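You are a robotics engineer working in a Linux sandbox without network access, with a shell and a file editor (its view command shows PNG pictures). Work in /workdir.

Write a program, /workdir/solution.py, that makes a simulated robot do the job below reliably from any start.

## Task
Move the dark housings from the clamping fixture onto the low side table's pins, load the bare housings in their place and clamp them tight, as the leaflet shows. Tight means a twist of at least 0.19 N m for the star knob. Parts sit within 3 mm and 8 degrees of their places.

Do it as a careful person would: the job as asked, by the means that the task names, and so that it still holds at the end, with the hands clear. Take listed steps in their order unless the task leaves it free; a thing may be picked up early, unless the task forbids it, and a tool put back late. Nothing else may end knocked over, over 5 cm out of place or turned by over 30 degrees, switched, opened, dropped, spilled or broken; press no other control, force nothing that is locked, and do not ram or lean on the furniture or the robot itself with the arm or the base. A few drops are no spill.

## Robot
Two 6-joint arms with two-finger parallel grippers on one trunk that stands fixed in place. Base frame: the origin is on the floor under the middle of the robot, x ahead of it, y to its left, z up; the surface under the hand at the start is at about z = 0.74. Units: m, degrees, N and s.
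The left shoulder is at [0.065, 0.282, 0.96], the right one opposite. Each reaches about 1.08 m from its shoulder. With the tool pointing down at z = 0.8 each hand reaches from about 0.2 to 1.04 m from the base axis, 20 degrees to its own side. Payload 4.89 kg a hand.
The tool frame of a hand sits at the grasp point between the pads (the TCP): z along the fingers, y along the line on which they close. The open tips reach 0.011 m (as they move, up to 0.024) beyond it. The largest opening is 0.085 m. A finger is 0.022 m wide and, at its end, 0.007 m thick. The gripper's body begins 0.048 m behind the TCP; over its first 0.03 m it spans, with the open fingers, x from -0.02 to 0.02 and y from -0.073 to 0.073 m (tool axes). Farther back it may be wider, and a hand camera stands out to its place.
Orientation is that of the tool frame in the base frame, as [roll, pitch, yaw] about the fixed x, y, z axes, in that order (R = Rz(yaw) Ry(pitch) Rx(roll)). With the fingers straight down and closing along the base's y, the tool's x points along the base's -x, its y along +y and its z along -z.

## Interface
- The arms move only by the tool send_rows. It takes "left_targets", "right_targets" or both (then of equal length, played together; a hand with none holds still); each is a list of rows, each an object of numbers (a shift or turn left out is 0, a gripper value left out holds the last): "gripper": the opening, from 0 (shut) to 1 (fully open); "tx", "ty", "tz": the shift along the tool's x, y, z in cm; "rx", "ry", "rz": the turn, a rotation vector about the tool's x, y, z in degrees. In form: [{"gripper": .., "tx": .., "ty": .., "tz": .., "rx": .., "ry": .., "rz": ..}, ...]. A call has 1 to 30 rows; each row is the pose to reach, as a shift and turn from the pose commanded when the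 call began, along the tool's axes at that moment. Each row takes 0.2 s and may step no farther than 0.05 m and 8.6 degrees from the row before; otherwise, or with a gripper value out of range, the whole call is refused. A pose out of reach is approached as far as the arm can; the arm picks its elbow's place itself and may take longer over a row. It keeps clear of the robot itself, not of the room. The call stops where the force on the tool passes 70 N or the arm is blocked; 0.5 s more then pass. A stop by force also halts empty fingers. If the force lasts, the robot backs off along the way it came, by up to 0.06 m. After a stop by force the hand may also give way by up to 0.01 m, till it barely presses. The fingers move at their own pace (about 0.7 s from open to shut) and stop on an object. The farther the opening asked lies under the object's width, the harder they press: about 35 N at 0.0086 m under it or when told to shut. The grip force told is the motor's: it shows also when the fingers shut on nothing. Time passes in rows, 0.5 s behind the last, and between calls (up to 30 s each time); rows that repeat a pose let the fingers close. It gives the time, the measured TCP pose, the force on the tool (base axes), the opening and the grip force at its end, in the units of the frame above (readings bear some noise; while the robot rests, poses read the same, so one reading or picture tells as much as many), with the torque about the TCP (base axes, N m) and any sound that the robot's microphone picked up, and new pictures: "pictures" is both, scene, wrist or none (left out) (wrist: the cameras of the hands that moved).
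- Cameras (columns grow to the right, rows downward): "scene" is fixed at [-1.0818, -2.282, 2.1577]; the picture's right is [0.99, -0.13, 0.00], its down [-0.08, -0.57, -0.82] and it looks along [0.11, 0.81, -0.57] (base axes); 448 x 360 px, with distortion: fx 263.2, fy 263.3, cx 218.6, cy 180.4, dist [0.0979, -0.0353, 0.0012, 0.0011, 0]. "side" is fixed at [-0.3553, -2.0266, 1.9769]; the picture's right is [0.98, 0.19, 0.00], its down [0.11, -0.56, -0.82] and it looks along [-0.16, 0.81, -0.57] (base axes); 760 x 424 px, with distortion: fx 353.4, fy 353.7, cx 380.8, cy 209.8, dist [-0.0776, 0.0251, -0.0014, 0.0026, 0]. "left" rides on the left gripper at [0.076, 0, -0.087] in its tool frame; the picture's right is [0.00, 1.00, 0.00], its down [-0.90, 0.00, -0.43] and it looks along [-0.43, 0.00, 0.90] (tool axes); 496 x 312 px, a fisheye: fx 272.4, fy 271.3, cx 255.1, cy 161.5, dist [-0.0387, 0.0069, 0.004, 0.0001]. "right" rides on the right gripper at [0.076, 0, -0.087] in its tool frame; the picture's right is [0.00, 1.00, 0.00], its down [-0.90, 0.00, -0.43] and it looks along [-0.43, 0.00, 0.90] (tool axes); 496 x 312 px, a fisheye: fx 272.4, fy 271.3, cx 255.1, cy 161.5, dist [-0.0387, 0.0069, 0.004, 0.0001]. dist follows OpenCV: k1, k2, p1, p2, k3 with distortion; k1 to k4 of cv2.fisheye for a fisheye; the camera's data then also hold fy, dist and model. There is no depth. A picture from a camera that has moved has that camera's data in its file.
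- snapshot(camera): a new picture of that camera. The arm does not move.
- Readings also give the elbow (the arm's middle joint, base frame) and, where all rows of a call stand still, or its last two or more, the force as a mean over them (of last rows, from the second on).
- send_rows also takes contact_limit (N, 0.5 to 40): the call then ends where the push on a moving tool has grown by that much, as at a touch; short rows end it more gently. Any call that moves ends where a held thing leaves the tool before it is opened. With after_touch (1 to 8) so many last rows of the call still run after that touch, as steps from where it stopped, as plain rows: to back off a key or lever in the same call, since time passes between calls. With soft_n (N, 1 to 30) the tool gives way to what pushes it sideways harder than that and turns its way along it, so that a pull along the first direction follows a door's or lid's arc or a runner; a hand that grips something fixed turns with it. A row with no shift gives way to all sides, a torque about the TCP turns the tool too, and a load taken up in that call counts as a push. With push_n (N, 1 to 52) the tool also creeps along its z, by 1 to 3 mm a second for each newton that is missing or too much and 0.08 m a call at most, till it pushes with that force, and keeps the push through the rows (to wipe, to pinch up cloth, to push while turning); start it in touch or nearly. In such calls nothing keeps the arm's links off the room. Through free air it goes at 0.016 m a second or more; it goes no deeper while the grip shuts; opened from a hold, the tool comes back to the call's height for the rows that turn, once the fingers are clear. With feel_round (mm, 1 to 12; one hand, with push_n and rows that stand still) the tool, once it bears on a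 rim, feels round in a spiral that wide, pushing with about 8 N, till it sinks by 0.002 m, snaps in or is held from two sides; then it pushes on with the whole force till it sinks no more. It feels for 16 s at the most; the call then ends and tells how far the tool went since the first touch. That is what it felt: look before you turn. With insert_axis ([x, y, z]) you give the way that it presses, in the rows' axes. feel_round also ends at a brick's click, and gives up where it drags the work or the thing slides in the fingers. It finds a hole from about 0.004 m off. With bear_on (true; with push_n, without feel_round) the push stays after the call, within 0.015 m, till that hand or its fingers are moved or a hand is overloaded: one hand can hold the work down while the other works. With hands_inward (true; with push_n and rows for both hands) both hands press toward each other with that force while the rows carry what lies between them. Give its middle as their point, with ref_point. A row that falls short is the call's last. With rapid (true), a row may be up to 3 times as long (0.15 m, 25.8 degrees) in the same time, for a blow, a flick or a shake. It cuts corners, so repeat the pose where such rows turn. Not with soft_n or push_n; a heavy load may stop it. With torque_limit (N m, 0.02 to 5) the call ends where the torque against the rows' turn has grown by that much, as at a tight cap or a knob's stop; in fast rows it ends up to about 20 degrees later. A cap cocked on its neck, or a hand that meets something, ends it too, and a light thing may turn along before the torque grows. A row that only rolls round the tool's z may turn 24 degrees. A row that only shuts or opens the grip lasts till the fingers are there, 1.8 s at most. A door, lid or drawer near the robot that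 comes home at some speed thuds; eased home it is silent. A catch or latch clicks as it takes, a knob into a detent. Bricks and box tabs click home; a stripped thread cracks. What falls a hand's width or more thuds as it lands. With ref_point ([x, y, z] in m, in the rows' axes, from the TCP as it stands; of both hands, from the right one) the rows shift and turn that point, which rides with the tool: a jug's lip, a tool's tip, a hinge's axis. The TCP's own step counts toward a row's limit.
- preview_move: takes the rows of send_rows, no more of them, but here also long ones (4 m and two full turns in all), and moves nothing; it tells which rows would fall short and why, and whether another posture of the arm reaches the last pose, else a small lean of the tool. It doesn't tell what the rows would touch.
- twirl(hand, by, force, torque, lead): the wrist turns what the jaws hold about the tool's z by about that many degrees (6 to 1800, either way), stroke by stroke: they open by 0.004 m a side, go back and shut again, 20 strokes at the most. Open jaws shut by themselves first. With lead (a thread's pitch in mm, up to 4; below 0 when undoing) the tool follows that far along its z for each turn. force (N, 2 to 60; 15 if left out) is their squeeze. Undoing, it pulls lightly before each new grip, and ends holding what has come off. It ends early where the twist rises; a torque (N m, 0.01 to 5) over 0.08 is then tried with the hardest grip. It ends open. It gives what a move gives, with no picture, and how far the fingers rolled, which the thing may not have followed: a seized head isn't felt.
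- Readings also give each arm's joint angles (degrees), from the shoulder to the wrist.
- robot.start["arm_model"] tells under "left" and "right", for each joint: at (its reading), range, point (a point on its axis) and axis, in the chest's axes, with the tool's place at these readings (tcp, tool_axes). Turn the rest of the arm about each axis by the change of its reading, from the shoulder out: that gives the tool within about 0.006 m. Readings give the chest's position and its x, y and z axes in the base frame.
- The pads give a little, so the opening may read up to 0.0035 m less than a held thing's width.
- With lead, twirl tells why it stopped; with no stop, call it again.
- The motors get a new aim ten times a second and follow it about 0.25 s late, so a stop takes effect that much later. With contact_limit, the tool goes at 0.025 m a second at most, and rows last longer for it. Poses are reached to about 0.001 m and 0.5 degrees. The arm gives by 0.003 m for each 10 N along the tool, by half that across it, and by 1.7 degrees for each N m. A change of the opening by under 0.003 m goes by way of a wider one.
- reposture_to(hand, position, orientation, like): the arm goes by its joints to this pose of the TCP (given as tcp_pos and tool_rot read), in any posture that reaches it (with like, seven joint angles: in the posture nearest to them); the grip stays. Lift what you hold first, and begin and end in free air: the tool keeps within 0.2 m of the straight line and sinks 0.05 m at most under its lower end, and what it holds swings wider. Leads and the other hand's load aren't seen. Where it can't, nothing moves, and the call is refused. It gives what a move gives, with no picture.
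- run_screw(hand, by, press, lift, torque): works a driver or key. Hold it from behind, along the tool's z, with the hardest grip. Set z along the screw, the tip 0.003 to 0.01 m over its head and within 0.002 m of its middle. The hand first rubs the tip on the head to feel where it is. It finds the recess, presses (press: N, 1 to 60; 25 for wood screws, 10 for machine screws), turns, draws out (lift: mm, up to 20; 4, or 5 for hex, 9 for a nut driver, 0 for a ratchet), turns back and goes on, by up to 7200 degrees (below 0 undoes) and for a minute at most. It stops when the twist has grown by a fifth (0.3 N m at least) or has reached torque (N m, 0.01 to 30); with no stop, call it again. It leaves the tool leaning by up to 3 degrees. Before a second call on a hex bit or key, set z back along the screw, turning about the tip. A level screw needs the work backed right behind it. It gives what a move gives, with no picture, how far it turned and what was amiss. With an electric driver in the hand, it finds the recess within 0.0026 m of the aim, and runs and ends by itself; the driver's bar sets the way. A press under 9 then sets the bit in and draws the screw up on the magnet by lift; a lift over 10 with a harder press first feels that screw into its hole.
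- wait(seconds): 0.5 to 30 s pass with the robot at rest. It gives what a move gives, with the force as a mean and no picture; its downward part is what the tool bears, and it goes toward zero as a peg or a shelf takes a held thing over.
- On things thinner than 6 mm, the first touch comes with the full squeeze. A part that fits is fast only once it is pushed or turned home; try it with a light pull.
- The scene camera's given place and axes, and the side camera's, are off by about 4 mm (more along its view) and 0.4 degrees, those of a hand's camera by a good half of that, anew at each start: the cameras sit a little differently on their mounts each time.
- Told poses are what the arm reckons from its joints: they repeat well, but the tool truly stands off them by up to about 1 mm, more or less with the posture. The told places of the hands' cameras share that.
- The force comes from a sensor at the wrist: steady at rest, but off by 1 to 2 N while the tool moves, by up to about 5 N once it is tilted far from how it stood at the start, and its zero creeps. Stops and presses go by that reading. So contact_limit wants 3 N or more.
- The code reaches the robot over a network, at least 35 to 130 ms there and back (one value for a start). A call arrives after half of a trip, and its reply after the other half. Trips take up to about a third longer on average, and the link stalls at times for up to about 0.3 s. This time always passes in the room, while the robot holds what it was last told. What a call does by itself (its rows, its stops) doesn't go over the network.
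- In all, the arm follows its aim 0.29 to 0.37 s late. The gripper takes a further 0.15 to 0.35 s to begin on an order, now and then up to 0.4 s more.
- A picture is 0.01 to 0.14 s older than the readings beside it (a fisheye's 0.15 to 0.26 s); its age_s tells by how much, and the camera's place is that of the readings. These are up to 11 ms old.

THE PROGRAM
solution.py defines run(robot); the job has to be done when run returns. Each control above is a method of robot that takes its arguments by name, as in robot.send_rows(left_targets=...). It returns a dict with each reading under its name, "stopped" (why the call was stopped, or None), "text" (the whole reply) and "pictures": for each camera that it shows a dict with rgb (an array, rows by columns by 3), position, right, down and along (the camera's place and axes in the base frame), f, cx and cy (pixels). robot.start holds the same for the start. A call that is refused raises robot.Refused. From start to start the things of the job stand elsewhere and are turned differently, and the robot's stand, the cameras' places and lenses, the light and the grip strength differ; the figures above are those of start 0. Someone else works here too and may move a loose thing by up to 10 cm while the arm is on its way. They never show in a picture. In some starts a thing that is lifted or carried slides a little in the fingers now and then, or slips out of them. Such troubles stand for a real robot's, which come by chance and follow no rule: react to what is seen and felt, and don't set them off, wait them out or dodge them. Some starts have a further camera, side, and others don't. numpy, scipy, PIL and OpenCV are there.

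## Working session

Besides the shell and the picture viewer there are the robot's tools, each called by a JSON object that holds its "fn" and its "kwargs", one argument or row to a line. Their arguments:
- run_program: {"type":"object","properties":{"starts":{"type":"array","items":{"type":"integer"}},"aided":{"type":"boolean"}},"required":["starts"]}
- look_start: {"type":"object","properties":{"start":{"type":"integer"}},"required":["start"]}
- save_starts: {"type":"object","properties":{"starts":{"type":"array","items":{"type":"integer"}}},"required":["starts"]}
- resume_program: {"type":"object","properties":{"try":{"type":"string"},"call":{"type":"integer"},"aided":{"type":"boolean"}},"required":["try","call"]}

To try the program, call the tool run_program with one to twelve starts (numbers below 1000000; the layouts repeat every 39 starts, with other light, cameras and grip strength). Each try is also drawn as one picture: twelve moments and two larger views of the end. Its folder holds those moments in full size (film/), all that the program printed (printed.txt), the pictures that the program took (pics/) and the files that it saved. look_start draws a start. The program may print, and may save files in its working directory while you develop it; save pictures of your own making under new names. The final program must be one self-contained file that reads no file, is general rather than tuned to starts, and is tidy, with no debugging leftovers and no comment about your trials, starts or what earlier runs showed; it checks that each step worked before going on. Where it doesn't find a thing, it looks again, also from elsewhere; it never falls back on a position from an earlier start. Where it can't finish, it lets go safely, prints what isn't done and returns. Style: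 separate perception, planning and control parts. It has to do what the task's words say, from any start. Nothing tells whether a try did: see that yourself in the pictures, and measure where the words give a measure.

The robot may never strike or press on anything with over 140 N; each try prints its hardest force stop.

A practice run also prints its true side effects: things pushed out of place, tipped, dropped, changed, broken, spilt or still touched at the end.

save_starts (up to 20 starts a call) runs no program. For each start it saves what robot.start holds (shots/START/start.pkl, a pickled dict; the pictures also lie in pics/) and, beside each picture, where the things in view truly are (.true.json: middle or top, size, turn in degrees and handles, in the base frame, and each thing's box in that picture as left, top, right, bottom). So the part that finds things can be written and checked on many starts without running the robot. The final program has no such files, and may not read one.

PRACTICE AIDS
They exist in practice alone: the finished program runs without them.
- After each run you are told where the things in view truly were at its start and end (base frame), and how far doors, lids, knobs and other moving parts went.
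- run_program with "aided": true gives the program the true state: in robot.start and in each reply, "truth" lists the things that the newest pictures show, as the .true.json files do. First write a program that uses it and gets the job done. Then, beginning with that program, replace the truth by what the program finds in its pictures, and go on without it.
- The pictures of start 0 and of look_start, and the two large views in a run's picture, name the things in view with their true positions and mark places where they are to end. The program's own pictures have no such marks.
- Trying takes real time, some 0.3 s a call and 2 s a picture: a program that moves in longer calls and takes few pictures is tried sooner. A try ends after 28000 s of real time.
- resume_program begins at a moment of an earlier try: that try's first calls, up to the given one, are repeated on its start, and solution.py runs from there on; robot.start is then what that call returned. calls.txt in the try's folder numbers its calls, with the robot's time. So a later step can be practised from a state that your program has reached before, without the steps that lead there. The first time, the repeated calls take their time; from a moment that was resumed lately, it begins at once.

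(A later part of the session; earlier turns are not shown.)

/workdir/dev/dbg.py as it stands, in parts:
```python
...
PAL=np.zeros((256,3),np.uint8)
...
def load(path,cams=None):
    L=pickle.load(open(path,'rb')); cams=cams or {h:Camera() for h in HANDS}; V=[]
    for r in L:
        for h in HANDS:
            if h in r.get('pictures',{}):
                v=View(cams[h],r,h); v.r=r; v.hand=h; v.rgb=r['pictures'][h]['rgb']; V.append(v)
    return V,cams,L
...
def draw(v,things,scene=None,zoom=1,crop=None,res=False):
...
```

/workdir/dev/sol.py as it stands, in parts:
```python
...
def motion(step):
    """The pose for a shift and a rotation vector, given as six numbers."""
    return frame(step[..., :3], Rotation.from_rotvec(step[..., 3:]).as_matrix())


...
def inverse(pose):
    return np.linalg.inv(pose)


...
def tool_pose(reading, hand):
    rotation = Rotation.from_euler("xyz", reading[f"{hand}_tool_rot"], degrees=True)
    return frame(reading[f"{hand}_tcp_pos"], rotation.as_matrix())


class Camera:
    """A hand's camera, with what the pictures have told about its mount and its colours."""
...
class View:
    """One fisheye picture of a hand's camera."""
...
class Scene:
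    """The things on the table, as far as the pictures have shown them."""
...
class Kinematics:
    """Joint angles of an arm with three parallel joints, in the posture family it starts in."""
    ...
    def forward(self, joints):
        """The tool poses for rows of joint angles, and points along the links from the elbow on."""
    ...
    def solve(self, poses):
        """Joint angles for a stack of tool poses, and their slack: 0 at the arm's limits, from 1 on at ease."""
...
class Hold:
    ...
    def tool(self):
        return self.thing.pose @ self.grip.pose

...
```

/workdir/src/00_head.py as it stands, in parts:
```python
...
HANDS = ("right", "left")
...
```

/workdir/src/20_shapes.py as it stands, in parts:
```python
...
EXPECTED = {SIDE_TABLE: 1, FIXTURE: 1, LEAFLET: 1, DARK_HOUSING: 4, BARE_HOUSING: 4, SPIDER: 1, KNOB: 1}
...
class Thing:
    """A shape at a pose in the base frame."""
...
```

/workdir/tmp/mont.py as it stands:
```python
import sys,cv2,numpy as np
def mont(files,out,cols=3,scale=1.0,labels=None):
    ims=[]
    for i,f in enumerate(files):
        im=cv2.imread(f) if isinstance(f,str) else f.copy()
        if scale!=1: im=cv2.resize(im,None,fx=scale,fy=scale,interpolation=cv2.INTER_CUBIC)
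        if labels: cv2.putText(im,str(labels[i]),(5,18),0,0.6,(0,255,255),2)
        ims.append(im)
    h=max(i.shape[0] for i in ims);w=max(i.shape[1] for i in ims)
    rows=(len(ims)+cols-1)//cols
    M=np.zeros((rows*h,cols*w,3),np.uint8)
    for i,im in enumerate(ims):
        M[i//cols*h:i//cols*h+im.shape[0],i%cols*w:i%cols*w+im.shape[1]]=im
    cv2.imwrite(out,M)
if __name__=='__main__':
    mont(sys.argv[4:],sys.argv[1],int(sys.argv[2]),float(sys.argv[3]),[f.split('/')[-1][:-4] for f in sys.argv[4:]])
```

{"fn": "run_program", "kwargs": {
  "starts": [0,22,4],
  "aided": true
}}

```text
start 0: the program ran to its end; ended at 2190 s after 784 calls; force stops 0; side effects: none; picture: runs/015_start0/film.png
truly, at the start (base frame, m): small bare housing middle [0.74, 0.067, 0.782], turned -169.0 degrees; small dark housing middle [0.737, -0.34, 0.782], turned 125.0 degrees; small bare housing middle [0.734, 0.215, 0.782], turned 136.0 degrees; small dark housing middle [0.446, -0.266, 0.782], turned 91.0 degrees; small bare housing middle [0.707, -0.061, 0.782], turned -129.0 degrees; small dark housing middle [0.438, 0.011, 0.782], turned -105.0 degrees; small bare housing middle [0.571, 0.086, 0.782], turned 130.0 degrees; small dark housing middle [0.58, -0.184, 0.796], turned -95.0 degrees; clamp spider middle [0.508, 0.292, 0.75], turned -136.0 degrees; star knob middle [0.515, -0.628, 0.75], turned 131.0 degrees
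truly, at the end (base frame, m): small bare housing middle [0.625, -0.152, 0.808], turned -90.0 degrees; small dark housing middle [0.547, -0.443, 0.851], turned -90.0 degrees; small bare housing middle [0.525, -0.048, 0.808], turned 90.0 degrees; small dark housing middle [0.547, -0.325, 0.851], turned -90.0 degrees; small bare housing middle [0.625, -0.048, 0.808], turned 90.0 degrees; small dark housing middle [0.643, -0.325, 0.851], turned -90.0 degrees; small bare housing middle [0.525, -0.152, 0.808], turned -91.0 degrees; small dark housing middle [0.643, -0.443, 0.851], turned -90.0 degrees; clamp spider middle [0.575, -0.1, 0.86], turned 90.0 degrees; star knob middle [0.575, -0.1, 0.88], turned 50.0 degrees
Trouble: the star knob gave way at 0.04 N m.
Trouble: the star knob is out of reach.
Trouble: the star knob is out of reach.
Trouble: the star knob is out of reach.
Trouble: the star knob is out of reach.
Trouble: the star knob is out of reach.
Trouble: the star knob is out of reach.
Trouble: the star knob is out of reach.
Trouble: the star knob is out of reach.
Trouble: the star knob is out of reach.
Trouble: the star knob is out of reach.
Trouble: the star knob is out of reach.
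Trouble: the star knob is out of reach.
Trouble: the star knob is out of reach.
Trouble: the star knob is out of reach.
Trouble: the star knob is out of reach.
Trouble: the star knob is out of reach.
Trouble: the star knob is out of reach.
Trouble: the star knob is out of reach.
Trouble: the star knob is out of reach.
Trouble: the star knob is out of reach.
Trouble: the star knob is out of reach.
Trouble: the star knob is out of reach.
Trouble: the star knob is out of reach.
Trouble: the star knob is out of reach.
Trouble: the star knob is out of reach.
Trouble: the star knob is out of reach.
Trouble: the star knob is out of reach.
Trouble: the star knob is out of reach.
Trouble: the star knob is out of reach.
Trouble: the star knob is out of reach.
Trouble: the star knob is out of reach.
Trouble: the star knob is out of reach.
Trouble: the star knob is out of reach.
Trouble: the star knob is out of reach.
Trouble: the star knob is out of reach.
Trouble: the star knob is out of reach.
Trouble: the star knob is out of reach.
Trouble: the star knob is out of reach.
Trouble: the star knob is out of reach.
Trouble: the star knob is out of reach.
Trouble: the star knob is out of reach.
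Trouble: the star knob is out of reach.
Trouble: the star knob is out of reach.
Trouble: the star knob is out of reach.
Trouble: the star knob is out of reach.
Trouble: the star knob is out of reach.
Trouble: the star knob is out of reach.
Trouble: the star knob is out of reach.
Trouble: the star knob is out of reach.
Not done: tighten the star knob.
cpu 82s

start 22: the program ran to its end; ended at 2336 s after 851 calls; force stops 0; side effects: none; picture: runs/015_start22/film.png
truly, at the start (base frame, m): small bare housing middle [0.433, -0.188, 0.782], turned 149.0 degrees; small dark housing middle [0.708, -0.174, 0.788], turned 151.0 degrees; small bare housing middle [0.784, -0.039, 0.782], turned 15.0 degrees; small dark housing middle [0.451, -0.476, 0.782], turned 94.0 degrees; small bare housing middle [0.569, -0.099, 0.782], turned 49.0 degrees; small dark housing middle [0.737, -0.368, 0.766], turned 93.0 degrees; small bare housing middle [0.741, 0.128, 0.782], turned 88.0 degrees; small dark housing middle [0.418, -0.308, 0.766], turned 89.0 degrees; clamp spider middle [0.563, 0.156, 0.75], turned 104.0 degrees; star knob middle [0.737, -0.485, 0.75], turned 87.0 degrees
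truly, at the end (base frame, m): small bare housing middle [0.525, -0.352, 0.808], turned -90.0 degrees; small dark housing middle [0.643, -0.525, 0.851], turned -90.0 degrees; small bare housing middle [0.525, -0.248, 0.808], turned 90.0 degrees; small dark housing middle [0.643, -0.643, 0.851], turned -90.0 degrees; small bare housing middle [0.625, -0.248, 0.808], turned 90.0 degrees; small dark housing middle [0.547, -0.643, 0.851], turned -90.0 degrees; small bare housing middle [0.625, -0.352, 0.808], turned -90.0 degrees; small dark housing middle [0.547, -0.525, 0.851], turned -90.0 degrees; clamp spider middle [0.575, -0.3, 0.86], turned 90.0 degrees; star knob middle [0.575, -0.3, 0.88], turned 80.0 degrees
Trouble: the left hand didn't get through: it fell short.
Trouble: the left hand didn't get through: it fell short.
Trouble: the left hand didn't get through: it fell short.
Trouble: the left hand didn't get through: it fell short.
Trouble: the dark housing isn't where it was expected.
Trouble: the star knob gave way at 0.07 N m.
Trouble: the star knob is out of reach.
Trouble: the star knob is out of reach.
Trouble: the star knob is out of reach.
Trouble: the star knob is out of reach.
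Trouble: the star knob is out of reach.
Trouble: the star knob is out of reach.
Trouble: the star knob is out of reach.
Trouble: the star knob is out of reach.
Trouble: the star knob is out of reach.
Trouble: the star knob is out of reach.
Trouble: the star knob is out of reach.
Trouble: the star knob is out of reach.
Trouble: the star knob is out of reach.
Trouble: the star knob is out of reach.
Trouble: the star knob is out of reach.
Trouble: the star knob is out of reach.
Trouble: the star knob is out of reach.
Trouble: the star knob is out of reach.
Trouble: the star knob is out of reach.
Trouble: the star knob is out of reach.
Trouble: the star knob is out of reach.
Trouble: the star knob is out of reach.
Trouble: the star knob is out of reach.
Trouble: the star knob is out of reach.
Trouble: the star knob is out of reach.
Trouble: the star knob is out of reach.
Trouble: the star knob is out of reach.
Trouble: the star knob is out of reach.
Trouble: the star knob is out of reach.
Trouble: the star knob is out of reach.
Trouble: the star knob is out of reach.
Trouble: the star knob is out of reach.
Trouble: the star knob is out of reach.
Trouble: the star knob is out of reach.
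Trouble: the star knob is out of reach.
Trouble: the star knob is out of reach.
Trouble: the star knob is out of reach.
Trouble: the star knob is out of reach.
Trouble: the star knob is out of reach.
Trouble: the star knob is out of reach.
Trouble: the star knob is out of reach.
Not done: tighten the star knob.
cpu 91s

start 4: the program ran to its end; ended at 2458 s after 947 calls; force stops 0; side effects: none; picture: runs/015_start4/film.png
truly, at the start (base frame, m): small bare housing middle [0.873, -0.032, 0.782], turned -59.0 degrees; small dark housing middle [0.855, -0.185, 0.782], turned -56.0 degrees; small bare housing middle [0.995, 0.02, 0.782], turned -57.0 degrees; small dark housing middle [0.638, -0.237, 0.796], turned 95.0 degrees; small bare housing middle [0.735, -0.095, 0.782], turned 174.0 degrees; small dark housing middle [0.626, 0.057, 0.782], turned 14.0 degrees; small bare housing middle [0.612, -0.063, 0.782], turned -169.0 degrees; small dark housing middle [0.9, -0.409, 0.782], turned 47.0 degrees; clamp spider middle [0.809, 0.211, 0.75], turned -30.0 degrees; star knob middle [0.775, -0.75, 0.75], turned -72.0 degrees
truly, at the end (base frame, m): small bare housing middle [0.675, -0.302, 0.808], turned -91.0 degrees; small dark housing middle [0.793, -0.475, 0.851], turned -90.0 degrees; small bare housing middle [0.675, -0.198, 0.808], turned 89.0 degrees; small dark housing middle [0.697, -0.593, 0.851], turned -90.0 degrees; small bare housing middle [0.775, -0.302, 0.808], turned -91.0 degrees; small dark housing middle [0.697, -0.475, 0.851], turned -90.0 degrees; small bare housing middle [0.775, -0.198, 0.808], turned 90.0 degrees; small dark housing middle [0.793, -0.593, 0.851], turned -90.0 degrees; clamp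 spider middle [0.725, -0.25, 0.86], turned -180.0 degrees; star knob middle [0.725, -0.25, 0.88], turned 170.0 degrees
Trouble: the dark housing isn't where it was expected.
Trouble: the bare housing doesn't go onto its seat.
Trouble: the right hand didn't get through: stopped in row 12 (right hand): the held thing left the tool; the commanded pose is now the measured one.
Trouble: the star knob gave way at 0.01 N m.
Trouble: the star knob is out of reach.
Trouble: the star knob is out of reach.
Trouble: the star knob is out of reach.
Trouble: the star knob is out of reach.
Trouble: the star knob is out of reach.
Trouble: the star knob is out of reach.
Trouble: the star knob is out of reach.
Trouble: the star knob is out of reach.
Trouble: the star knob is out of reach.
Trouble: the star knob is out of reach.
Trouble: the star knob is out of reach.
Trouble: the star knob is out of reach.
Trouble: the star knob is out of reach.
Trouble: the star knob is out of reach.
Trouble: the star knob is out of reach.
Trouble: the star knob is out of reach.
Trouble: the star knob is out of reach.
Trouble: the star knob is out of reach.
Trouble: the star knob is out of reach.
Trouble: the star knob is out of reach.
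Trouble: the star knob is out of reach.
Trouble: the star knob is out of reach.
Trouble: the star knob is out of reach.
Trouble: the star knob is out of reach.
Trouble: the star knob is out of reach.
Trouble: the star knob is out of reach.
Trouble: the star knob is out of reach.
Trouble: the star knob is out of reach.
Trouble: the star knob is out of reach.
Trouble: the star knob is out of reach.
Trouble: the star knob is out of reach.
Trouble: the star knob is out of reach.
Trouble: the star knob is out of reach.
Trouble: the star knob is out of reach.
Trouble: the star knob is out of reach.
Trouble: the star knob is out of reach.
Trouble: the star knob is out of reach.
Trouble: the star knob is out of reach.
Trouble: the star knob is out of reach.
Trouble: the star knob is out of reach.
Trouble: the star knob is out of reach.
Trouble: the star knob is out of reach.
Trouble: the star knob is out of reach.
Trouble: the star knob is out of reach.
Not done: tighten the star knob.
cpu 94s
```

```bash
cd /workdir; grep -v -e 'out of reach' -e RECOVER -e LOOKED runs/015_start0/dev.txt | sed 's/ housing//; s/stopped in row \([0-9]*\) (\(right\|left\) hand): the force on the tool changed by as/r\1/; s/  */ /g' | cut -c1-170 | (head -32; echo ...; tail -32)
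```

```text
[24 50s] SURVEY missing []
[24 50s] PICK right dark (0.4395 0.0105 0.7820) yaw -105.8 lean 0.0 yaw-0.0 tilt0.0 at[-2. 0. 53.] sp22
[30 76s] confirm dark (0.4397 0.0114 0.7820) yaw -105.4 lean 0.0 fit 0.65 ERR [1.7 0.4 0. ] dyaw -0.4 lean 0.0/0 gone []
[32 80s] confirm dark (0.4398 0.0114 0.7820) yaw -105.6 lean 0.0 fit 0.69 ERR [1.8 0.4 0. ] dyaw -0.6 lean 0.0/0 gone []
[38 93s] grip yaw1.1 tilt0.6 at[-2.2 -1.1 53.3] sp22 w 49.2 fit 0.57 ERR [ 1.4 -0.2 0.6] dyaw -0.8 lean 0.9/1
[41 99s] SEAT [ 0.6435 -0.3252 0.809 ] station [ 0.5956 -0.3822]
[42 100s] grip yaw0.5 tilt0.7 at[-2.7 -1.2 53.2] sp22 w 49.2 fit 0.62 ERR [ 1.1 -0.1 0.6] dyaw -0.4 lean 0.1/0
[44 104s] grip yaw-0.1 tilt0.9 at[-2.6 -1.3 53.4] sp22 w 49.2 fit 0.62 ERR [1.2 0.5 0.3] dyaw 0.7 lean 0.2/0
[46 108s] stop r13 mu [0.6431, -0.3224, 0.8628] F [0.0, -1.1, -2.1] T [-0.04, 0.01, 0.03]
[46 108s] seated; station [ 0.5965 -0.3817]
[49 113s] confirm dark (0.6441 -0.3247 0.8517) yaw -90.5 lean 0.3 fit 0.67 ERR [1.1 0.3 0.7] dyaw -0.5 lean 0.3/0 gone []
[49 113s] PICK right dark (0.5808 -0.1838 0.7950) yaw -95.1 lean 0.3 yaw180.0 tilt0.0 at[-2. -0. 61.] sp22
[53 123s] confirm dark (0.5804 -0.1835 0.7958) yaw -94.8 lean 0.2 fit 0.70 ERR [ 0.4 0.5 -0.2] dyaw 0.2 lean 0.2/0 gone []
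[55 127s] confirm dark (0.5803 -0.1835 0.7959) yaw -94.8 lean 0.2 fit 0.62 ERR [ 0.3 0.5 -0.1] dyaw 0.2 lean 0.2/0 gone []
[61 140s] grip yaw179.9 tilt0.5 at[-1.4 0.2 61.6] sp22 w 51.6 fit 0.71 ERR [ 0.3 0.8 -0.4] dyaw 0.2 lean 0.4/0
[64 146s] SEAT [ 0.6445 -0.4427 0.809 ] station [ 0.5965 -0.3817]
[65 147s] grip yaw180.0 tilt0.4 at[-1.5 -0.1 61.3] sp22 w 51.6 fit 0.68 ERR [-0.2 0.2 0.5] dyaw -0.3 lean 0.2/0
[67 150s] grip yaw-180.0 tilt0.3 at[-1.5 -0.1 61.9] sp22 w 51.6 fit 0.65 ERR [ 0.2 0.3 -0.6] dyaw 0.2 lean 0.2/0
[69 155s] stop r13 mu [0.6431, -0.4413, 0.8708] F [0.3, 0.0, -2.4] T [0.0, 0.02, 0.01]
[69 155s] seated; station [ 0.5956 -0.382 ]
[72 160s] confirm dark (0.6432 -0.4427 0.8509) yaw -90.4 lean 0.6 fit 0.67 ERR [ 0.2 0.3 -0.1] dyaw -0.4 lean 0.6/0 gone []
[72 160s] PICK right dark (0.4469 -0.2660 0.7820) yaw 90.5 lean 0.0 yaw-135.0 tilt0.0 at[ 3.3 5. 53. ] sp22
[76 170s] confirm dark (0.4469 -0.2654 0.7820) yaw 90.7 lean 0.0 fit 0.62 ERR [0.9 0.6 0. ] dyaw -0.3 lean 0.0/0 gone []
[78 174s] confirm dark (0.4470 -0.2653 0.7820) yaw 90.6 lean 0.0 fit 0.57 ERR [1. 0.7 0. ] dyaw -0.4 lean 0.0/0 gone []
[84 187s] grip yaw-135.0 tilt0.2 at[ 2.7 5.6 53.7] sp22 w 51.2 fit 0.61 ERR [1.5 1.2 0.5] dyaw -0.5 lean 0.7/1
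[88 196s] SEAT [ 0.5476 -0.3249 0.809 ] station [ 0.5956 -0.382 ]
[89 197s] grip yaw-136.2 tilt1.0 at[ 4. 5.1 54.8] sp22 w 51.2 fit 0.50 ERR [-0.8 -0.1 -0.7] dyaw 0.5 lean 0.6/0
[91 201s] grip yaw-135.6 tilt0.4 at[ 3.7 4.3 53.8] sp22 w 51.2 fit 0.57 ERR [-0.1 0.2 -0.3] dyaw 0.4 lean 0.4/1
[93 205s] stop r13 mu [0.5516, -0.3291, 0.8627] F [-0.4, 0.4, -2.5] T [-0.04, -0.05, 0.02]
[93 205s] seated; station [ 0.5954 -0.3821]
[96 210s] confirm dark (0.5476 -0.3256 0.8514) yaw -90.2 lean 0.7 fit 0.66 ERR [ 0.6 -0.6 0.4] dyaw -0.2 lean 0.7/0 gone []
[96 210s] PICK right dark (0.7381 -0.3404 0.7820) yaw 125.3 lean 0.0 yaw30.0 tilt0.0 at[-2. 0. 53.] sp22
...
[217 466s] SEAT [ 0.5262 -0.0478 0.766 ] station [ 0.5762 -0.0999]
[218 467s] grip yaw0.8 tilt0.5 at[-3.1 -0.5 53.9] sp22 w 49.2 fit 0.31 ERR [ 0.1 -0.2 -1.2] dyaw -1.0 lean 0.2/0
[220 471s] grip yaw0.7 tilt0.5 at[-3.1 -0.2 53.8] sp22 w 49.2 fit 0.28 ERR [ 0.3 0. -1.1] dyaw -0.9 lean 0.2/0
[222 476s] stop r13 muc [0.5251, -0.0508, 0.8191] F [0.5, -0.8, -3.4] T [0.1, -0.12, -0.04]
[222 476s] seated; station [ 0.5745 -0.1001]
[225 480s] confirm bare (0.5243 -0.0484 0.8073) yaw 89.5 lean 0.1 fit 0.62 ERR [-0.7 -0.4 -0.7] dyaw -0.5 lean 0.1/0 gone []
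[225 480s] PICK right spider (0.5094 0.2903 0.7500) yaw 43.7 lean 0.0 yaw-0.0 tilt0.0 at[-0. 0. 23.5] sp22
[232 498s] confirm spider (0.5089 0.2916 0.7500) yaw 43.6 lean 0.0 fit 0.66 ERR [ 0.9 -0.4 0. ] dyaw -0.4 lean 0.0/0 gone []
[234 502s] confirm spider (0.5089 0.2917 0.7500) yaw 43.6 lean 0.0 fit 0.76 ERR [ 0.9 -0.3 0. ] dyaw -0.4 lean 0.0/0 gone []
[240 515s] grip yaw0.1 tilt0.4 at[-0.3 -0.6 24.8] sp22 w 50.0 fit 0.65 ERR [ 0.3 0.7 -0.6] dyaw -0.3 lean 0.5/0
[243 522s] SEAT [ 0.5745 -0.1001 0.85 ] station [ 0.5745 -0.1001]
[244 523s] grip yaw0.2 tilt0.8 at[ 0.8 -1. 24.2] sp22 w 50.0 fit 0.56 ERR [ 1.4 0.4 -0.2] dyaw -0.6 lean 0.4/0
[246 526s] grip yaw0.1 tilt0.5 at[ 0.8 -1.3 24. ] sp22 w 50.0 fit 0.62 ERR [1.7 0.5 0. ] dyaw 0.0 lean 0.5/1
[249 533s] stop r12 mu [0.5746, -0.1008, 0.8743] F [0.1, 0.6, 0.9] T [-0.12, 0.06, 0.0]
[249 533s] seated; station [ 0.5762 -0.1 ]
[252 538s] confirm spider (0.5757 -0.0996 0.8605) yaw -89.9 lean 0.5 fit 0.65 ERR [0.7 0.4 0.5] dyaw 0.1 lean 0.5/0 gone []
[252 538s] PICK right star knob (0.5163 -0.6277 0.7500) yaw 40.9 lean 0.0 yaw-150.0 tilt0.0 at[ 0. 0. 26.] sp22
[257 549s] confirm star knob (0.5165 -0.6278 0.7500) yaw 40.4 lean 0.0 fit 0.73 ERR [1.5 0.2 0. ] dyaw -0.6 lean 0.0/0 gone []
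[259 553s] confirm star knob (0.5167 -0.6278 0.7500) yaw 40.5 lean 0.0 fit 0.71 ERR [1.7 0.2 0. ] dyaw -0.5 lean 0.0/0 gone []
[265 566s] grip yaw-150.5 tilt0.2 at[-0.4 0.6 26. ] sp22 w 34.4 fit 0.61 ERR [ 0.6 0.1 -0. ] dyaw 0.1 lean 0.3/1
[270 582s] SEAT [ 0.5762 -0.1 0.878 ] station [ 0.5762 -0.1 ]
[271 583s] grip yaw-149.9 tilt0.4 at[-0.5 -0.5 25.6] sp22 w 34.4 fit 0.55 ERR [ 1.6 -0.8 0.6] dyaw -0.5 lean 0.6/1
[273 587s] grip yaw-150.5 tilt0.4 at[-0.5 -0.1 25.7] sp22 w 34.4 fit 0.58 ERR [ 1.8 -0.8 0.8] dyaw 0.6 lean 0.3/1
[275 591s] stop r10 mu [0.5755, -0.1002, 0.9042] F [-0.6, 0.2, 0.7] T [-0.01, -0.13, 0.02]
[275 591s] seated; station [ 0.5759 -0.1004]
[278 596s] confirm star knob (0.5761 -0.1003 0.8887) yaw -40.7 lean 0.5 fit 0.45 ERR [ 1.1 -0.3 0.7] dyaw -0.7 lean 0.5/0 gone []
[281 601s] confirm star knob (0.5753 -0.1008 0.8886) yaw -41.3 lean 0.5 fit 0.49 ERR [ 0.3 -0.8 0.6] dyaw -1.3 lean 0.5/0 gone []
[283 605s] confirm star knob (0.5756 -0.1008 0.8889) yaw -41.0 lean 0.8 fit 0.54 ERR [ 0.6 -0.8 0.9] dyaw -1.0 lean 0.8/0 gone []
[288 772s] stop the twist at the wrist rose to the torque asked for [0.5748, -0.1, 0.8995] F [-0.6, 0.2, 0.3] T [-0.05, -0.1, 0.0]
[290 775s] stop stopped in row 3 (right hand): the torque grew by the amount asked; th [0.5748, -0.1, 0.8996] F [-1.0, 0.0, 0.0] T [-0.02, -0.12, 0.07]
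[292 779s] !! tighten the star knob gave way at 0.04 N m
[785 2189s] END
```

```bash
cd /workdir && cat > tmp/v.sh <<'E'
#!/bin/bash
# v.sh RUN FROM TO : compact dev log between call numbers
awk -v a=${2:-0} -v b=${3:-99999} '{n=substr($1,2)+0; if(n>=a&&n<=b||substr($1,1,1)!="[") print}' runs/$1/dev.txt | sed 's/ housing//g; s/stopped in row \([0-9]*\) (\(right\|left\) hand): the force on the tool changed by as m[a-z]*/r\1/; s/  */ /g; s/ gone \[\]//' | cut -c1-175
E
chmod +x tmp/v.sh; grep -n '!!' runs/015_start22/dev.txt | head -6 | cut -c1-100;  grep -n '!!' runs/015_start4/dev.txt | head -4| cut -c1-100; tmp/v.sh 015_start22 70 215 | grep -v -e ' stop r' -e 'seated;' | head -60
```

```text
24:[83 199s] !! _move the left hand didn't get through: it fell short
28:[99 247s] !! _move the left hand didn't get through: it fell short
32:[115 296s] !! _move the left hand didn't get through: it fell short
36:[131 345s] !! _move the left hand didn't get through: it fell short
75:[246 618s] !! _confirm the dark housing isn't where it was expected
155:[440 1208s] !! tighten the star knob gave way at 0.07 N m
47:[134 293s] !! _confirm the dark housing isn't where it was expected
121:[337 735s] !! _seat the bare housing doesn't go onto its seat
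152:[429 944s] !! _move the right hand didn't get through: stopped in row 12 (right hand): the held 
179:[505 1267s] !! tighten the star knob gave way at 0.01 N m
[70 170s] grip yaw-135.4 tilt0.9 at[ 4.1 4.4 54.7] sp22 w 51.3 fit 0.51 ERR [-0.3 0.4 -0.9] dyaw -0.7 lean 1.7/1
[72 172s] grip yaw-135.6 tilt0.3 at[ 3.8 3.9 54. ] sp22 w 51.3 fit 0.57 ERR [-0.5 0.1 -0.6] dyaw 0.2 lean 0.8/1
[77 182s] confirm dark (0.6430 -0.6431 0.8510) yaw -90.2 lean 0.8 fit 0.64 ERR [-0. -0.1 -0. ] dyaw -0.2 lean 0.8/0
[77 182s] PICK left dark (0.4187 -0.3079 0.7667) yaw 89.1 lean 91.3 yaw60.0 tilt45.0 at[-0.7 -1.4 47.7] sp22
[83 199s] !! _move the left hand didn't get through: it fell short
[83 199s] RECOVER
[96 234s] LOOKED [ 0.42 -0.31] missing []
[96 234s] PICK left dark (0.4187 -0.3079 0.7667) yaw 89.1 lean 91.3 yaw-120.0 tilt45.0 at[-0.7 -1.4 47.7] sp22
[99 247s] !! _move the left hand didn't get through: it fell short
[99 247s] RECOVER
[111 280s] LOOKED [ 0.42 -0.31] missing []
[111 280s] PICK left dark (0.4187 -0.3079 0.7667) yaw 89.1 lean 91.3 yaw60.0 tilt45.0 at[-0.7 -1.4 47.7] sp22
[115 296s] !! _move the left hand didn't get through: it fell short
[115 296s] RECOVER
[128 331s] LOOKED [ 0.42 -0.31] missing []
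[128 331s] PICK left dark (0.4187 -0.3079 0.7667) yaw 89.1 lean 91.3 yaw-120.0 tilt45.0 at[-0.7 -1.4 47.7] sp22
[131 345s] !! _move the left hand didn't get through: it fell short
[131 345s] RECOVER
[143 378s] LOOKED [ 0.42 -0.31] missing []
[143 378s] PICK left dark (0.4187 -0.3079 0.7667) yaw 89.1 lean 91.3 yaw-120.0 tilt75.0 at[-1.7 -3.2 55.1] sp22
[148 395s] confirm dark (0.4192 -0.3089 0.7674) yaw 89.4 lean 90.6 fit 0.67 ERR [ 1.2 -0.9 1.4] dyaw 0.4 lean 90.6/91
[150 399s] confirm dark (0.4190 -0.3090 0.7680) yaw 89.6 lean 90.3 fit 0.68 ERR [ 1. -1. 2.] dyaw 0.6 lean 90.3/91
[156 413s] grip yaw-119.9 tilt75.1 at[-1.5 -4.3 55.6] sp22 w 52.4 fit 0.64 ERR [ 2.2 -0.9 1.2] dyaw 0.6 lean 90.4/91
[160 423s] RELAY [0.38 0.0599 0.74 ] lean 0
[161 424s] grip yaw-119.7 tilt75.8 at[-1. -4.4 55.3] sp22 w 52.4 fit 0.42 ERR [ 1.2 -0.5 -1.1] dyaw -0.2 lean 0.7/1
[166 436s] confirm dark (0.3790 0.0598 0.7820) yaw 150.3 lean 0.0 fit 0.51 ERR [ 1. -0.2 0. ] dyaw 0.3 lean 0.0/0 gone ['bare']
[166 436s] PICK right dark (0.3790 0.0598 0.7820) yaw 150.3 lean 0.0 yaw-0.0 tilt0.0 at[-2. 0. 53.] sp22
[172 452s] confirm dark (0.3785 0.0595 0.7820) yaw 150.5 lean 0.0 fit 0.62 ERR [ 0.5 -0.5 0. ] dyaw 0.5 lean 0.0/0
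[174 457s] confirm dark (0.3782 0.0594 0.7820) yaw 150.6 lean 0.0 fit 0.56 ERR [ 0.2 -0.6 0. ] dyaw 0.6 lean 0.0/0
[180 471s] grip yaw0.2 tilt0.7 at[-2.2 0.2 53.4] sp22 w 49.2 fit 0.42 ERR [ 0.1 0.2 -0.4] dyaw 0.1 lean 1.1/1
[185 486s] SEAT [ 0.5474 -0.5249 0.809 ] station [ 0.5954 -0.582 ]
[186 487s] grip yaw2.6 tilt1.0 at[-2.4 -0.5 52.8] sp22 w 49.2 fit 0.42 ERR [-0.2 0.1 -0.2] dyaw -2.3 lean 0.7/0
[188 491s] grip yaw1.0 tilt1.0 at[-3.3 -1.3 53.2] sp22 w 49.2 fit 0.55 ERR [ 0.3 -0.7 -0.5] dyaw -0.7 lean 0.6/1
[193 501s] confirm dark (0.5481 -0.5250 0.8517) yaw -89.8 lean 0.6 fit 0.59 ERR [1.1 0. 0.7] dyaw 0.2 lean 0.6/0
[193 501s] PICK right dark (0.7374 -0.3683 0.7666) yaw 92.7 lean 91.7 yaw-60.0 tilt90.0 at[ 2.2 -3.5 42. ] sp22
[197 510s] confirm dark (0.7379 -0.3669 0.7665) yaw 92.8 lean 91.5 fit 0.65 ERR [0.9 1.1 0.5] dyaw -0.2 lean 91.5/91
[199 514s] confirm dark (0.7379 -0.3671 0.7666) yaw 92.8 lean 91.4 fit 0.70 ERR [0.9 0.9 0.6] dyaw -0.2 lean 91.4/91
[205 528s] grip yaw-60.3 tilt90.0 at[ 2. -3.5 42. ] sp22 w 52.0 fit 0.74 ERR [1. 0.5 0.7] dyaw -0.1 lean 91.3/91
[208 535s] RELAY [ 0.4409 -0.072 0.7675] lean 91
[209 536s] grip yaw-60.5 tilt90.0 at[ 2.6 -3.2 43.1] sp22 w 52.0 fit 0.80 ERR [0.2 0. 0.3] dyaw 0.1 lean 91.1/91
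[214 548s] confirm dark (0.4405 -0.0296 0.7665) yaw -177.7 lean 91.5 fit 0.73 ERR [-0.5 0.4 0.5] dyaw 0.3 lean 91.5/91
[214 548s] PICK right dark (0.4405 -0.0296 0.7665) yaw -177.7 lean 91.5 yaw-60.0 tilt45.0 at[-0.7 1.4 47.7] sp22
```

```bash
cd /workdir && cat >> dev/dbg.py <<'E'

def stream(path):
    out=[]
    with open(path,'rb') as f:
        while True:
            try: out.append(pickle.load(f))
            except EOFError: return out
BY={s.name:s for s in EXPECTED}
def state(run,call):
    """scene, cameras, hold at the last dump <= call"""
    n,T,m,tab,hold=[s for s in stream(f'/workdir/runs/{run}/states.pks') if s[0]<=call][-1]
    S=Scene(); S.things=[Thing(BY[a],p) for a,p in T]; S.table=tab
    C={h:Camera() for h in HANDS}
    for h in HANDS: C[h].mount=m[h]
    return S,C,hold
def view_of(r,C):
    h=list(r['pictures'])[0]; v=View(C[h],r,h); v.rgb=r['pictures'][h]['rgb']; v.r=r; return v
E
cat > tmp/t12.py <<'E'
import sys; sys.path+=['/workdir/dev']
from dbg import *
L=stream('runs/015_start22/log.pks'); K=Kinematics(L[0],'left')
for n in (82,98,114,130):
    r=L[n]; print(n,r['left_tcp_pos'],r['left_tool_rot'],r['left_joint angles'],{k:str(v)[:200] for k,v in r.items() if 'reach' in k})
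    rows=r['call'][1]['left_targets']; x=rows[-1]; G=tool_pose(L[n-1],'left')@motion(np.r_[np.array([x['tx'],x['ty'],x['tz']])/100,np.radians([x['rx'],x['ry'],x['rz']])])
    q,s=K.solve(G[None]); print('   goal',G[:3,3].round(3),np.degrees(q).round(),s.round(1),K.forward(q)[1][0,[0,6,8,10,12]].round(2).tolist())
E
python3 tmp/t12.py; tmp/v.sh 015_start4 126 150 | head -20; tmp/v.sh 015_start4 290 470 | grep -v -e 'seated;'
```

```text
82 [0.4088, -0.2641, 0.9131] [176.2, -43.6, 11.4] [64.8, 42.8, 0.0, 80.4, 140.8, 130.7, -112.0] {'left hand out of reach, approached as far as the arm can': 'row 9 (row 9: the arm would meet the other arm; short by 0.004 m and 0.0 degrees)'}
   goal [ 0.341 -0.308  0.893] [[  71.   46.   79.  144.  133. -116.]] [2.2] [[0.15, 0.13, 1.25], [0.26, -0.18, 1.03], [0.14, -0.22, 1.03], [0.17, -0.31, 1.06], [0.24, -0.31, 0.99]]
98 [0.4082, -0.266, 0.9142] [174.4, 43.7, 177.5] [64.9, 42.9, 0.0, 80.2, 140.9, 130.9, 57.9] {'left hand out of reach, approached as far as the arm can': 'row 14 (row 14: the arm would meet the other arm; short by 0.042 m and 3.0 degrees)'}
   goal [ 0.341 -0.308  0.893] [[ 71.  46.  79. 144. 133.  64.]] [2.2] [[0.15, 0.13, 1.25], [0.26, -0.18, 1.03], [0.14, -0.22, 1.03], [0.17, -0.31, 1.06], [0.24, -0.31, 0.99]]
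114 [0.408, -0.2665, 0.9142] [176.2, -43.7, 11.1] [64.9, 42.9, 0.0, 80.0, 140.7, 130.8, -112.2] {'left hand out of reach, approached as far as the arm can': 'row 10 (row 10: the arm would meet the other arm; short by 0.041 m and 5.0 degrees)'}
   goal [ 0.341 -0.308  0.893] [[  71.   46.   79.  144.  133. -116.]] [2.2] [[0.15, 0.13, 1.25], [0.26, -0.18, 1.03], [0.14, -0.22, 1.03], [0.17, -0.31, 1.06], [0.24, -0.31, 0.99]]
130 [0.4096, -0.2658, 0.9147] [174.4, 43.8, 177.5] [64.8, 42.9, 0.0, 80.2, 141.1, 130.9, 57.8] {'left hand out of reach, approached as far as the arm can': 'row 13 (row 13: the arm would meet the other arm; short by 0.004 m and 0.0 degrees)'}
   goal [ 0.341 -0.308  0.893] [[ 71.  46.  79. 144. 133.  64.]] [2.2] [[0.15, 0.13, 1.25], [0.26, -0.18, 1.03], [0.14, -0.22, 1.03], [0.17, -0.31, 1.06], [0.24, -0.31, 0.99]]
[127 282s] grip yaw43.1 tilt1.4 at[ 4.3 2.9 55.3] sp22 w 51.2 fit 0.39 ERR [ 1.5 0.5 -0.3] dyaw 0.4 lean 0.5/2
[129 284s] grip yaw43.0 tilt0.9 at[ 4.8 2.8 55.1] sp22 w 51.2 fit 0.42 ERR [1.1 1.1 0.1] dyaw 0.2 lean 0.5/1
[131 288s] stop r13 [0.7012, -0.5964, 0.8643] F [-0.2, -0.4, -2.0] T [0.0, -0.04, 0.0]
[131 288s] seated; station [ 0.746 -0.5308]
[134 293s] !! _confirm the dark isn't where it was expected
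[134 293s] confirm dark (0.7028 -0.5858 0.8511) yaw -94.8 lean 2.3 fit 0.07 ERR [-20.2 9.2 0.1] dyaw -6.8 lean 2.3/12
[134 293s] RECOVER
[143 315s] LOOKED [ 0.7 -0.59] missing ['bare']
[294 661s] confirm bare (0.7095 0.0026 0.7820) yaw -0.3 lean 0.0 fit 0.64 ERR [0.5 1.6 0. ] dyaw -0.3 lean 0.0/0
[296 665s] confirm bare (0.7097 0.0026 0.7820) yaw 0.1 lean 0.0 fit 0.53 ERR [0.7 1.6 0. ] dyaw 0.1 lean 0.0/0
[302 678s] grip yaw1.1 tilt0.6 at[-2.2 -0.9 53.6] sp22 w 49.2 fit 0.26 ERR [0.4 1.3 0.1] dyaw -1.0 lean 0.6/0
[305 685s] SEAT [ 0.6747 -0.1965 0.7661] station [ 0.7248 -0.2485]
[306 686s] grip yaw1.0 tilt0.4 at[-3.3 -0.7 53.9] sp22 w 49.2 fit 0.28 ERR [0. 0.7 0.4] dyaw -0.6 lean 0.9/1
[308 690s] grip yaw1.1 tilt2.8 at[-1.6 -0.8 52.6] sp22 w 49.2 fit 0.24 ERR [-0.3 -0.1 1.5] dyaw -1.1 lean 2.6/0
[310 692s] grip yaw0.6 tilt2.9 at[-1. -0.7 51.8] sp22 w 49.2 fit 0.25 ERR [-0. -0.6 2.5] dyaw -0.7 lean 0.1/3
[312 697s] stop r12 [0.6752, -0.1976, 0.8218] F [-0.1, 0.0, -2.9] T [0.03, -0.1, -0.01]
[314 699s] grip yaw0.6 tilt3.0 at[-0.4 -0.5 50.9] sp22 w 49.2 fit 0.25 ERR [-0.8 -1.3 2.4] dyaw -0.3 lean 0.5/3
[316 703s] stop r12 [0.6754, -0.1974, 0.822] F [-1.4, 0.7, -1.1] T [0.02, -0.15, 0.02]
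[318 706s] grip yaw0.7 tilt3.2 at[-0.5 -0.5 50.7] sp22 w 49.2 fit 0.23 ERR [-0.2 -0.9 2.8] dyaw -0.3 lean 0.1/3
[320 710s] stop r11 [0.6755, -0.1972, 0.8223] F [-2.2, 0.0, -2.4] T [0.03, -0.08, -0.06]
[322 712s] grip yaw0.5 tilt3.1 at[-0.2 -0.6 50.6] sp22 w 49.2 fit 0.23 ERR [-0.4 -0.6 2.8] dyaw -0.6 lean 0.5/4
[324 714s] grip yaw0.3 tilt3.2 at[-0.3 -0.5 50.7] sp22 w 49.2 fit 0.24 ERR [-0.4 -0.6 2.9] dyaw 0.1 lean 0.1/3
[326 718s] stop r11 [0.6749, -0.1971, 0.8222] F [0.0, 0.0, -2.0] T [-0.06, -0.13, -0.02]
[328 721s] grip yaw0.5 tilt3.1 at[-0.4 -0.6 50.7] sp22 w 49.2 fit 0.24 ERR [-0.6 -1.1 2.9] dyaw -0.1 lean 0.5/3
[330 724s] stop r11 [0.6752, -0.1968, 0.8223] F [-0.8, -0.4, -1.2] T [-0.07, -0.09, 0.0]
[332 727s] grip yaw0.7 tilt4.2 at[ 0.5 -0.5 49.8] sp22 w 49.2 fit 0.25 ERR [-0.3 -1.6 4. ] dyaw -0.4 lean 1.1/3
[334 729s] grip yaw0.4 tilt4.2 at[ 0.6 -0.6 49.7] sp22 w 49.2 fit 0.26 ERR [-0.4 -2.1 4. ] dyaw -0.1 lean 0.6/4
[336 733s] stop r11 [0.6753, -0.1965, 0.8228] F [-0.5, 1.1, -0.8] T [0.12, -0.07, 0.0]
[337 735s] !! _seat the bare doesn't go onto its seat
[337 735s] RECOVER
[339 737s] grip yaw0.3 tilt4.3 at[ 0.5 -0.5 49.9] sp22 w 49.2 fit 0.29 ERR [-0.2 -1.1 4. ] dyaw 0.1 lean 0.2/4
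[344 751s] RELAY [ 0.5 -0.2101 0.74 ] lean 0
[345 752s] grip yaw-0.1 tilt2.3 at[ 0.1 -0.3 51.1] sp22 w 49.2 fit 0.21 ERR [1.2 0.1 2.4] dyaw 0.3 lean 1.8/4
[347 758s] stop r12 [0.5002, -0.2097, 0.7953] F [-0.3, -0.1, -1.4] T [0.01, -0.02, 0.01]
[350 763s] confirm bare (0.4987 -0.2057 0.7820) yaw -149.9 lean 0.0 fit 0.60 ERR [0.7 0.3 0. ] dyaw 0.1 lean 0.0/0
[362 795s] LOOKED [ 0.5 -0.21] missing []
[362 795s] PICK right bare (0.4987 -0.2057 0.7820) yaw -149.9 lean 0.0 yaw180.0 tilt0.0 at[-2. 0. 53.] sp22
[366 805s] confirm bare (0.4977 -0.2046 0.7820) yaw -150.3 lean 0.0 fit 0.71 ERR [-0.3 1.4 0. ] dyaw -0.3 lean 0.0/0
[368 809s] confirm bare (0.4977 -0.2046 0.7820) yaw -150.1 lean 0.0 fit 0.69 ERR [-0.3 1.4 0. ] dyaw -0.1 lean 0.0/0
[374 824s] grip yaw-179.6 tilt0.1 at[-2.9 0.9 51.6] sp22 w 49.2 fit 0.28 ERR [0.3 1.1 0.1] dyaw -0.7 lean 0.5/1
[378 833s] SEAT [ 0.6746 -0.1965 0.766 ] station [ 0.7245 -0.2486]
[379 834s] grip yaw179.8 tilt0.4 at[-4.2 1.4 51.5] sp22 w 49.2 fit 0.37 ERR [1.4 0.8 0.7] dyaw 0.4 lean 0.3/0
[381 838s] grip yaw179.6 tilt0.6 at[-4.4 1.3 51.9] sp22 w 49.2 fit 0.37 ERR [1. 1. 0.4] dyaw 0.6 lean 0.2/0
[383 842s] stop r13 [0.6752, -0.2014, 0.8182] F [-0.9, -0.4, -1.4] T [0.04, -0.11, 0.0]
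[386 847s] confirm bare (0.6762 -0.1972 0.8086) yaw 89.6 lean 0.1 fit 0.66 ERR [1.2 0.8 0.6] dyaw 0.6 lean 0.1/0
[386 847s] PICK left spider (0.8095 0.2106 0.7500) yaw 59.7 lean 0.0 yaw-90.0 tilt0.0 at[ 0. 0. 23.5] sp22
[392 861s] confirm spider (0.8095 0.2112 0.7500) yaw 59.7 lean 0.0 fit 0.67 ERR [0.5 0.2 0. ] dyaw -0.3 lean 0.0/0
[394 865s] confirm spider (0.8096 0.2112 0.7500) yaw 59.8 lean 0.0 fit 0.76 ERR [0.6 0.2 0. ] dyaw -0.2 lean 0.0/0
[400 878s] grip yaw-89.8 tilt0.1 at[-0.6 0.7 24.5] sp22 w 49.6 fit 0.58 ERR [ 0.3 0.6 -0.6] dyaw -0.2 lean 0.2/0
[404 888s] RELAY [0.6801 0.0599 0.74 ] lean 0
[405 889s] grip yaw-90.1 tilt0.3 at[-0.6 -0.9 24.5] sp22 w 49.6 fit 0.60 ERR [-0.6 -0.6 -0.7] dyaw 0.5 lean 0.1/0
[407 895s] stop r13 [0.6803, 0.0606, 0.7653] F [-0.7, 0.0, -3.0] T [-0.04, -0.09, -0.01]
[410 900s] confirm spider (0.6808 0.0596 0.7500) yaw -150.1 lean 0.0 fit 0.70 ERR [-0.2 -0.4 0. ] dyaw -0.1 lean 0.0/0
[410 900s] PICK right spider (0.6808 0.0596 0.7500) yaw -150.1 lean 0.0 yaw-90.0 tilt0.0 at[ 0. 0. 23.5] sp22
[418 919s] confirm spider (0.6810 0.0610 0.7500) yaw -150.1 lean 0.0 fit 0.62 ERR [0. 1. 0.] dyaw -0.1 lean 0.0/0
[420 923s] confirm spider (0.6809 0.0609 0.7500) yaw -150.2 lean 0.0 fit 0.57 ERR [-0.1 0.9 0. ] dyaw -0.2 lean 0.0/0
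[426 936s] grip yaw-90.0 tilt0.2 at[-0.2 0.5 23.5] sp22 w 49.6 fit 0.61 ERR [-0.2 1. 0.6] dyaw -0.2 lean 0.2/0
[429 944s] stop stopped in row 12 (right hand): the held thing left the tool; the comm [0.7295, -0.1466, 0.9254] F [-1.2, 0.0, 0.3] T [-0.02, -0.15, -0.01]
[429 944s] !! _move the right hand didn't get through: stopped in row 12 (right hand): the held thing left the tool; the commanded pose is now the measured one
[429 944s] RECOVER
[441 972s] LOOKED [ 0.73 -0.15] missing []
[441 972s] PICK right spider (0.6586 -0.0194 0.7500) yaw 55.9 lean 0.0 yaw-0.0 tilt0.0 at[-0. 0. 23.5] sp22
[446 983s] confirm spider (0.6578 -0.0192 0.7500) yaw 55.9 lean 0.0 fit 0.62 ERR [-0.2 0.8 0. ] dyaw -0.1 lean 0.0/0
[448 987s] confirm spider (0.6578 -0.0194 0.7500) yaw 55.8 lean 0.0 fit 0.69 ERR [-0.2 0.6 0. ] dyaw -0.2 lean 0.0/0
[454 1001s] grip yaw0.2 tilt0.1 at[-1.2 -1.4 23.7] sp22 w 49.6 fit 0.60 ERR [-0.3 2. -0.3] dyaw -0.4 lean 0.1/0
[456 1005s] SEAT [ 0.726 -0.249 0.85 ] station [ 0.726 -0.249]
[457 1006s] grip yaw0.4 tilt0.4 at[-0.4 -1.9 23.5] sp22 w 49.6 fit 0.56 ERR [0.7 1.3 0.3] dyaw -0.3 lean 0.5/0
[459 1009s] grip yaw0.2 tilt0.3 at[-0.3 -2.1 23.6] sp22 w 49.6 fit 0.59 ERR [0.6 1.4 0.3] dyaw -0.6 lean 0.3/0
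[462 1016s] stop r12 [0.7255, -0.2502, 0.8739] F [-1.4, -0.2, 0.5] T [0.14, -0.33, 0.02]
[465 1021s] confirm spider (0.7255 -0.2488 0.8607) yaw -0.1 lean 0.3 fit 0.63 ERR [0.5 1.2 0.7] dyaw -0.1 lean 0.3/0
[465 1021s] PICK right star knob (0.7752 -0.7494 0.7500) yaw 72.9 lean 0.0 yaw-150.0 tilt0.0 at[ 0. 0. 26.] sp22
[470 1033s] confirm star knob (0.7762 -0.7495 0.7500) yaw 76.9 lean 0.0 fit 0.67 ERR [1.2 0.5 0. ] dyaw -1.1 lean 0.0/0
```

```bash
cd /workdir && cat > tmp/ov.py <<'E'
# ov.py RUN call... : overlay of scene (+held thing) on the pictures of these calls (dev.txt numbers)
import sys; sys.path+=['/workdir/dev']
from dbg import *
run=sys.argv[1]; L=stream(f'/workdir/runs/{run}/log.pks'); ims=[]; lab=[]
raw='-r' in sys.argv; cls='-c' in sys.argv; z=2 if '-z' in sys.argv else 1
for a in [a for a in sys.argv[2:] if a[0]!='-']:
    n=int(a); i=n-1
    while not L[i]['pictures']: i-=1
    S,C,hold=state(run,n); v=view_of(L[i],C); T=list(S.things)
    if hold and hold[0] in L[i]['pictures'] and v.r[hold[0]+'_gripper_width']>.01: T.append(Thing(BY[hold[1]],v.tool@inverse(hold[2])))
    ims.append(draw(v,[] if raw else T,zoom=z)); lab.append(i+1)
    if cls: ims.append(cv2.resize(PAL[v.colours],None,fx=z,fy=z,interpolation=0)); lab.append('')
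mont(ims,'/workdir/tmp/a.png',2 if z==2 else 3 if not cls else 4,labels=lab)
E
python3 tmp/ov.py 015_start4 302 308 -z -c; cp tmp/a.png tmp/b.png; python3 tmp/ov.py 015_start4 129 134 139 -r; tmp/v.sh 015_start4 143 200 | grep -v -e 'seated;' -e ' grip'
```

```text
[143 315s] LOOKED [ 0.7 -0.59] missing ['bare']
[165 372s] SURVEY missing []
[165 372s] PICK right dark (0.7234 -0.5941 0.8506) yaw -88.7 lean 11.7 yaw135.0 tilt15.0 at[ 3.3 -5. 53. ] sp22
[170 386s] confirm dark (0.7230 -0.5942 0.8516) yaw -88.6 lean 11.4 fit 0.48 ERR [-0. 0.8 0.6] dyaw -0.6 lean 11.4/12
[172 391s] confirm dark (0.7228 -0.5942 0.8516) yaw -88.4 lean 11.6 fit 0.52 ERR [-0.2 0.8 0.6] dyaw -0.4 lean 11.6/12
[180 407s] SEAT [ 0.6981 -0.5919 0.809 ] station [ 0.746 -0.5308]
[185 416s] stop r14 [0.6929, -0.5962, 0.8627] F [-0.9, 0.1, -2.1] T [-0.07, -0.06, -0.01]
[188 421s] confirm dark (0.6966 -0.5915 0.8514) yaw -89.9 lean 0.4 fit 0.51 ERR [-0.4 1.5 0.4] dyaw 0.1 lean 0.4/0
[188 421s] PICK right bare (0.6118 -0.0617 0.7820) yaw -169.2 lean 0.0 yaw180.0 tilt0.0 at[-2. 0. 53.] sp22
[192 431s] confirm bare (0.6119 -0.0612 0.7820) yaw -169.4 lean 0.0 fit 0.71 ERR [-0.1 1.8 0. ] dyaw -0.4 lean 0.0/0
[194 435s] confirm bare (0.6119 -0.0609 0.7820) yaw -169.1 lean 0.0 fit 0.64 ERR [-0.1 2.1 0. ] dyaw -0.1 lean 0.0/0
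```

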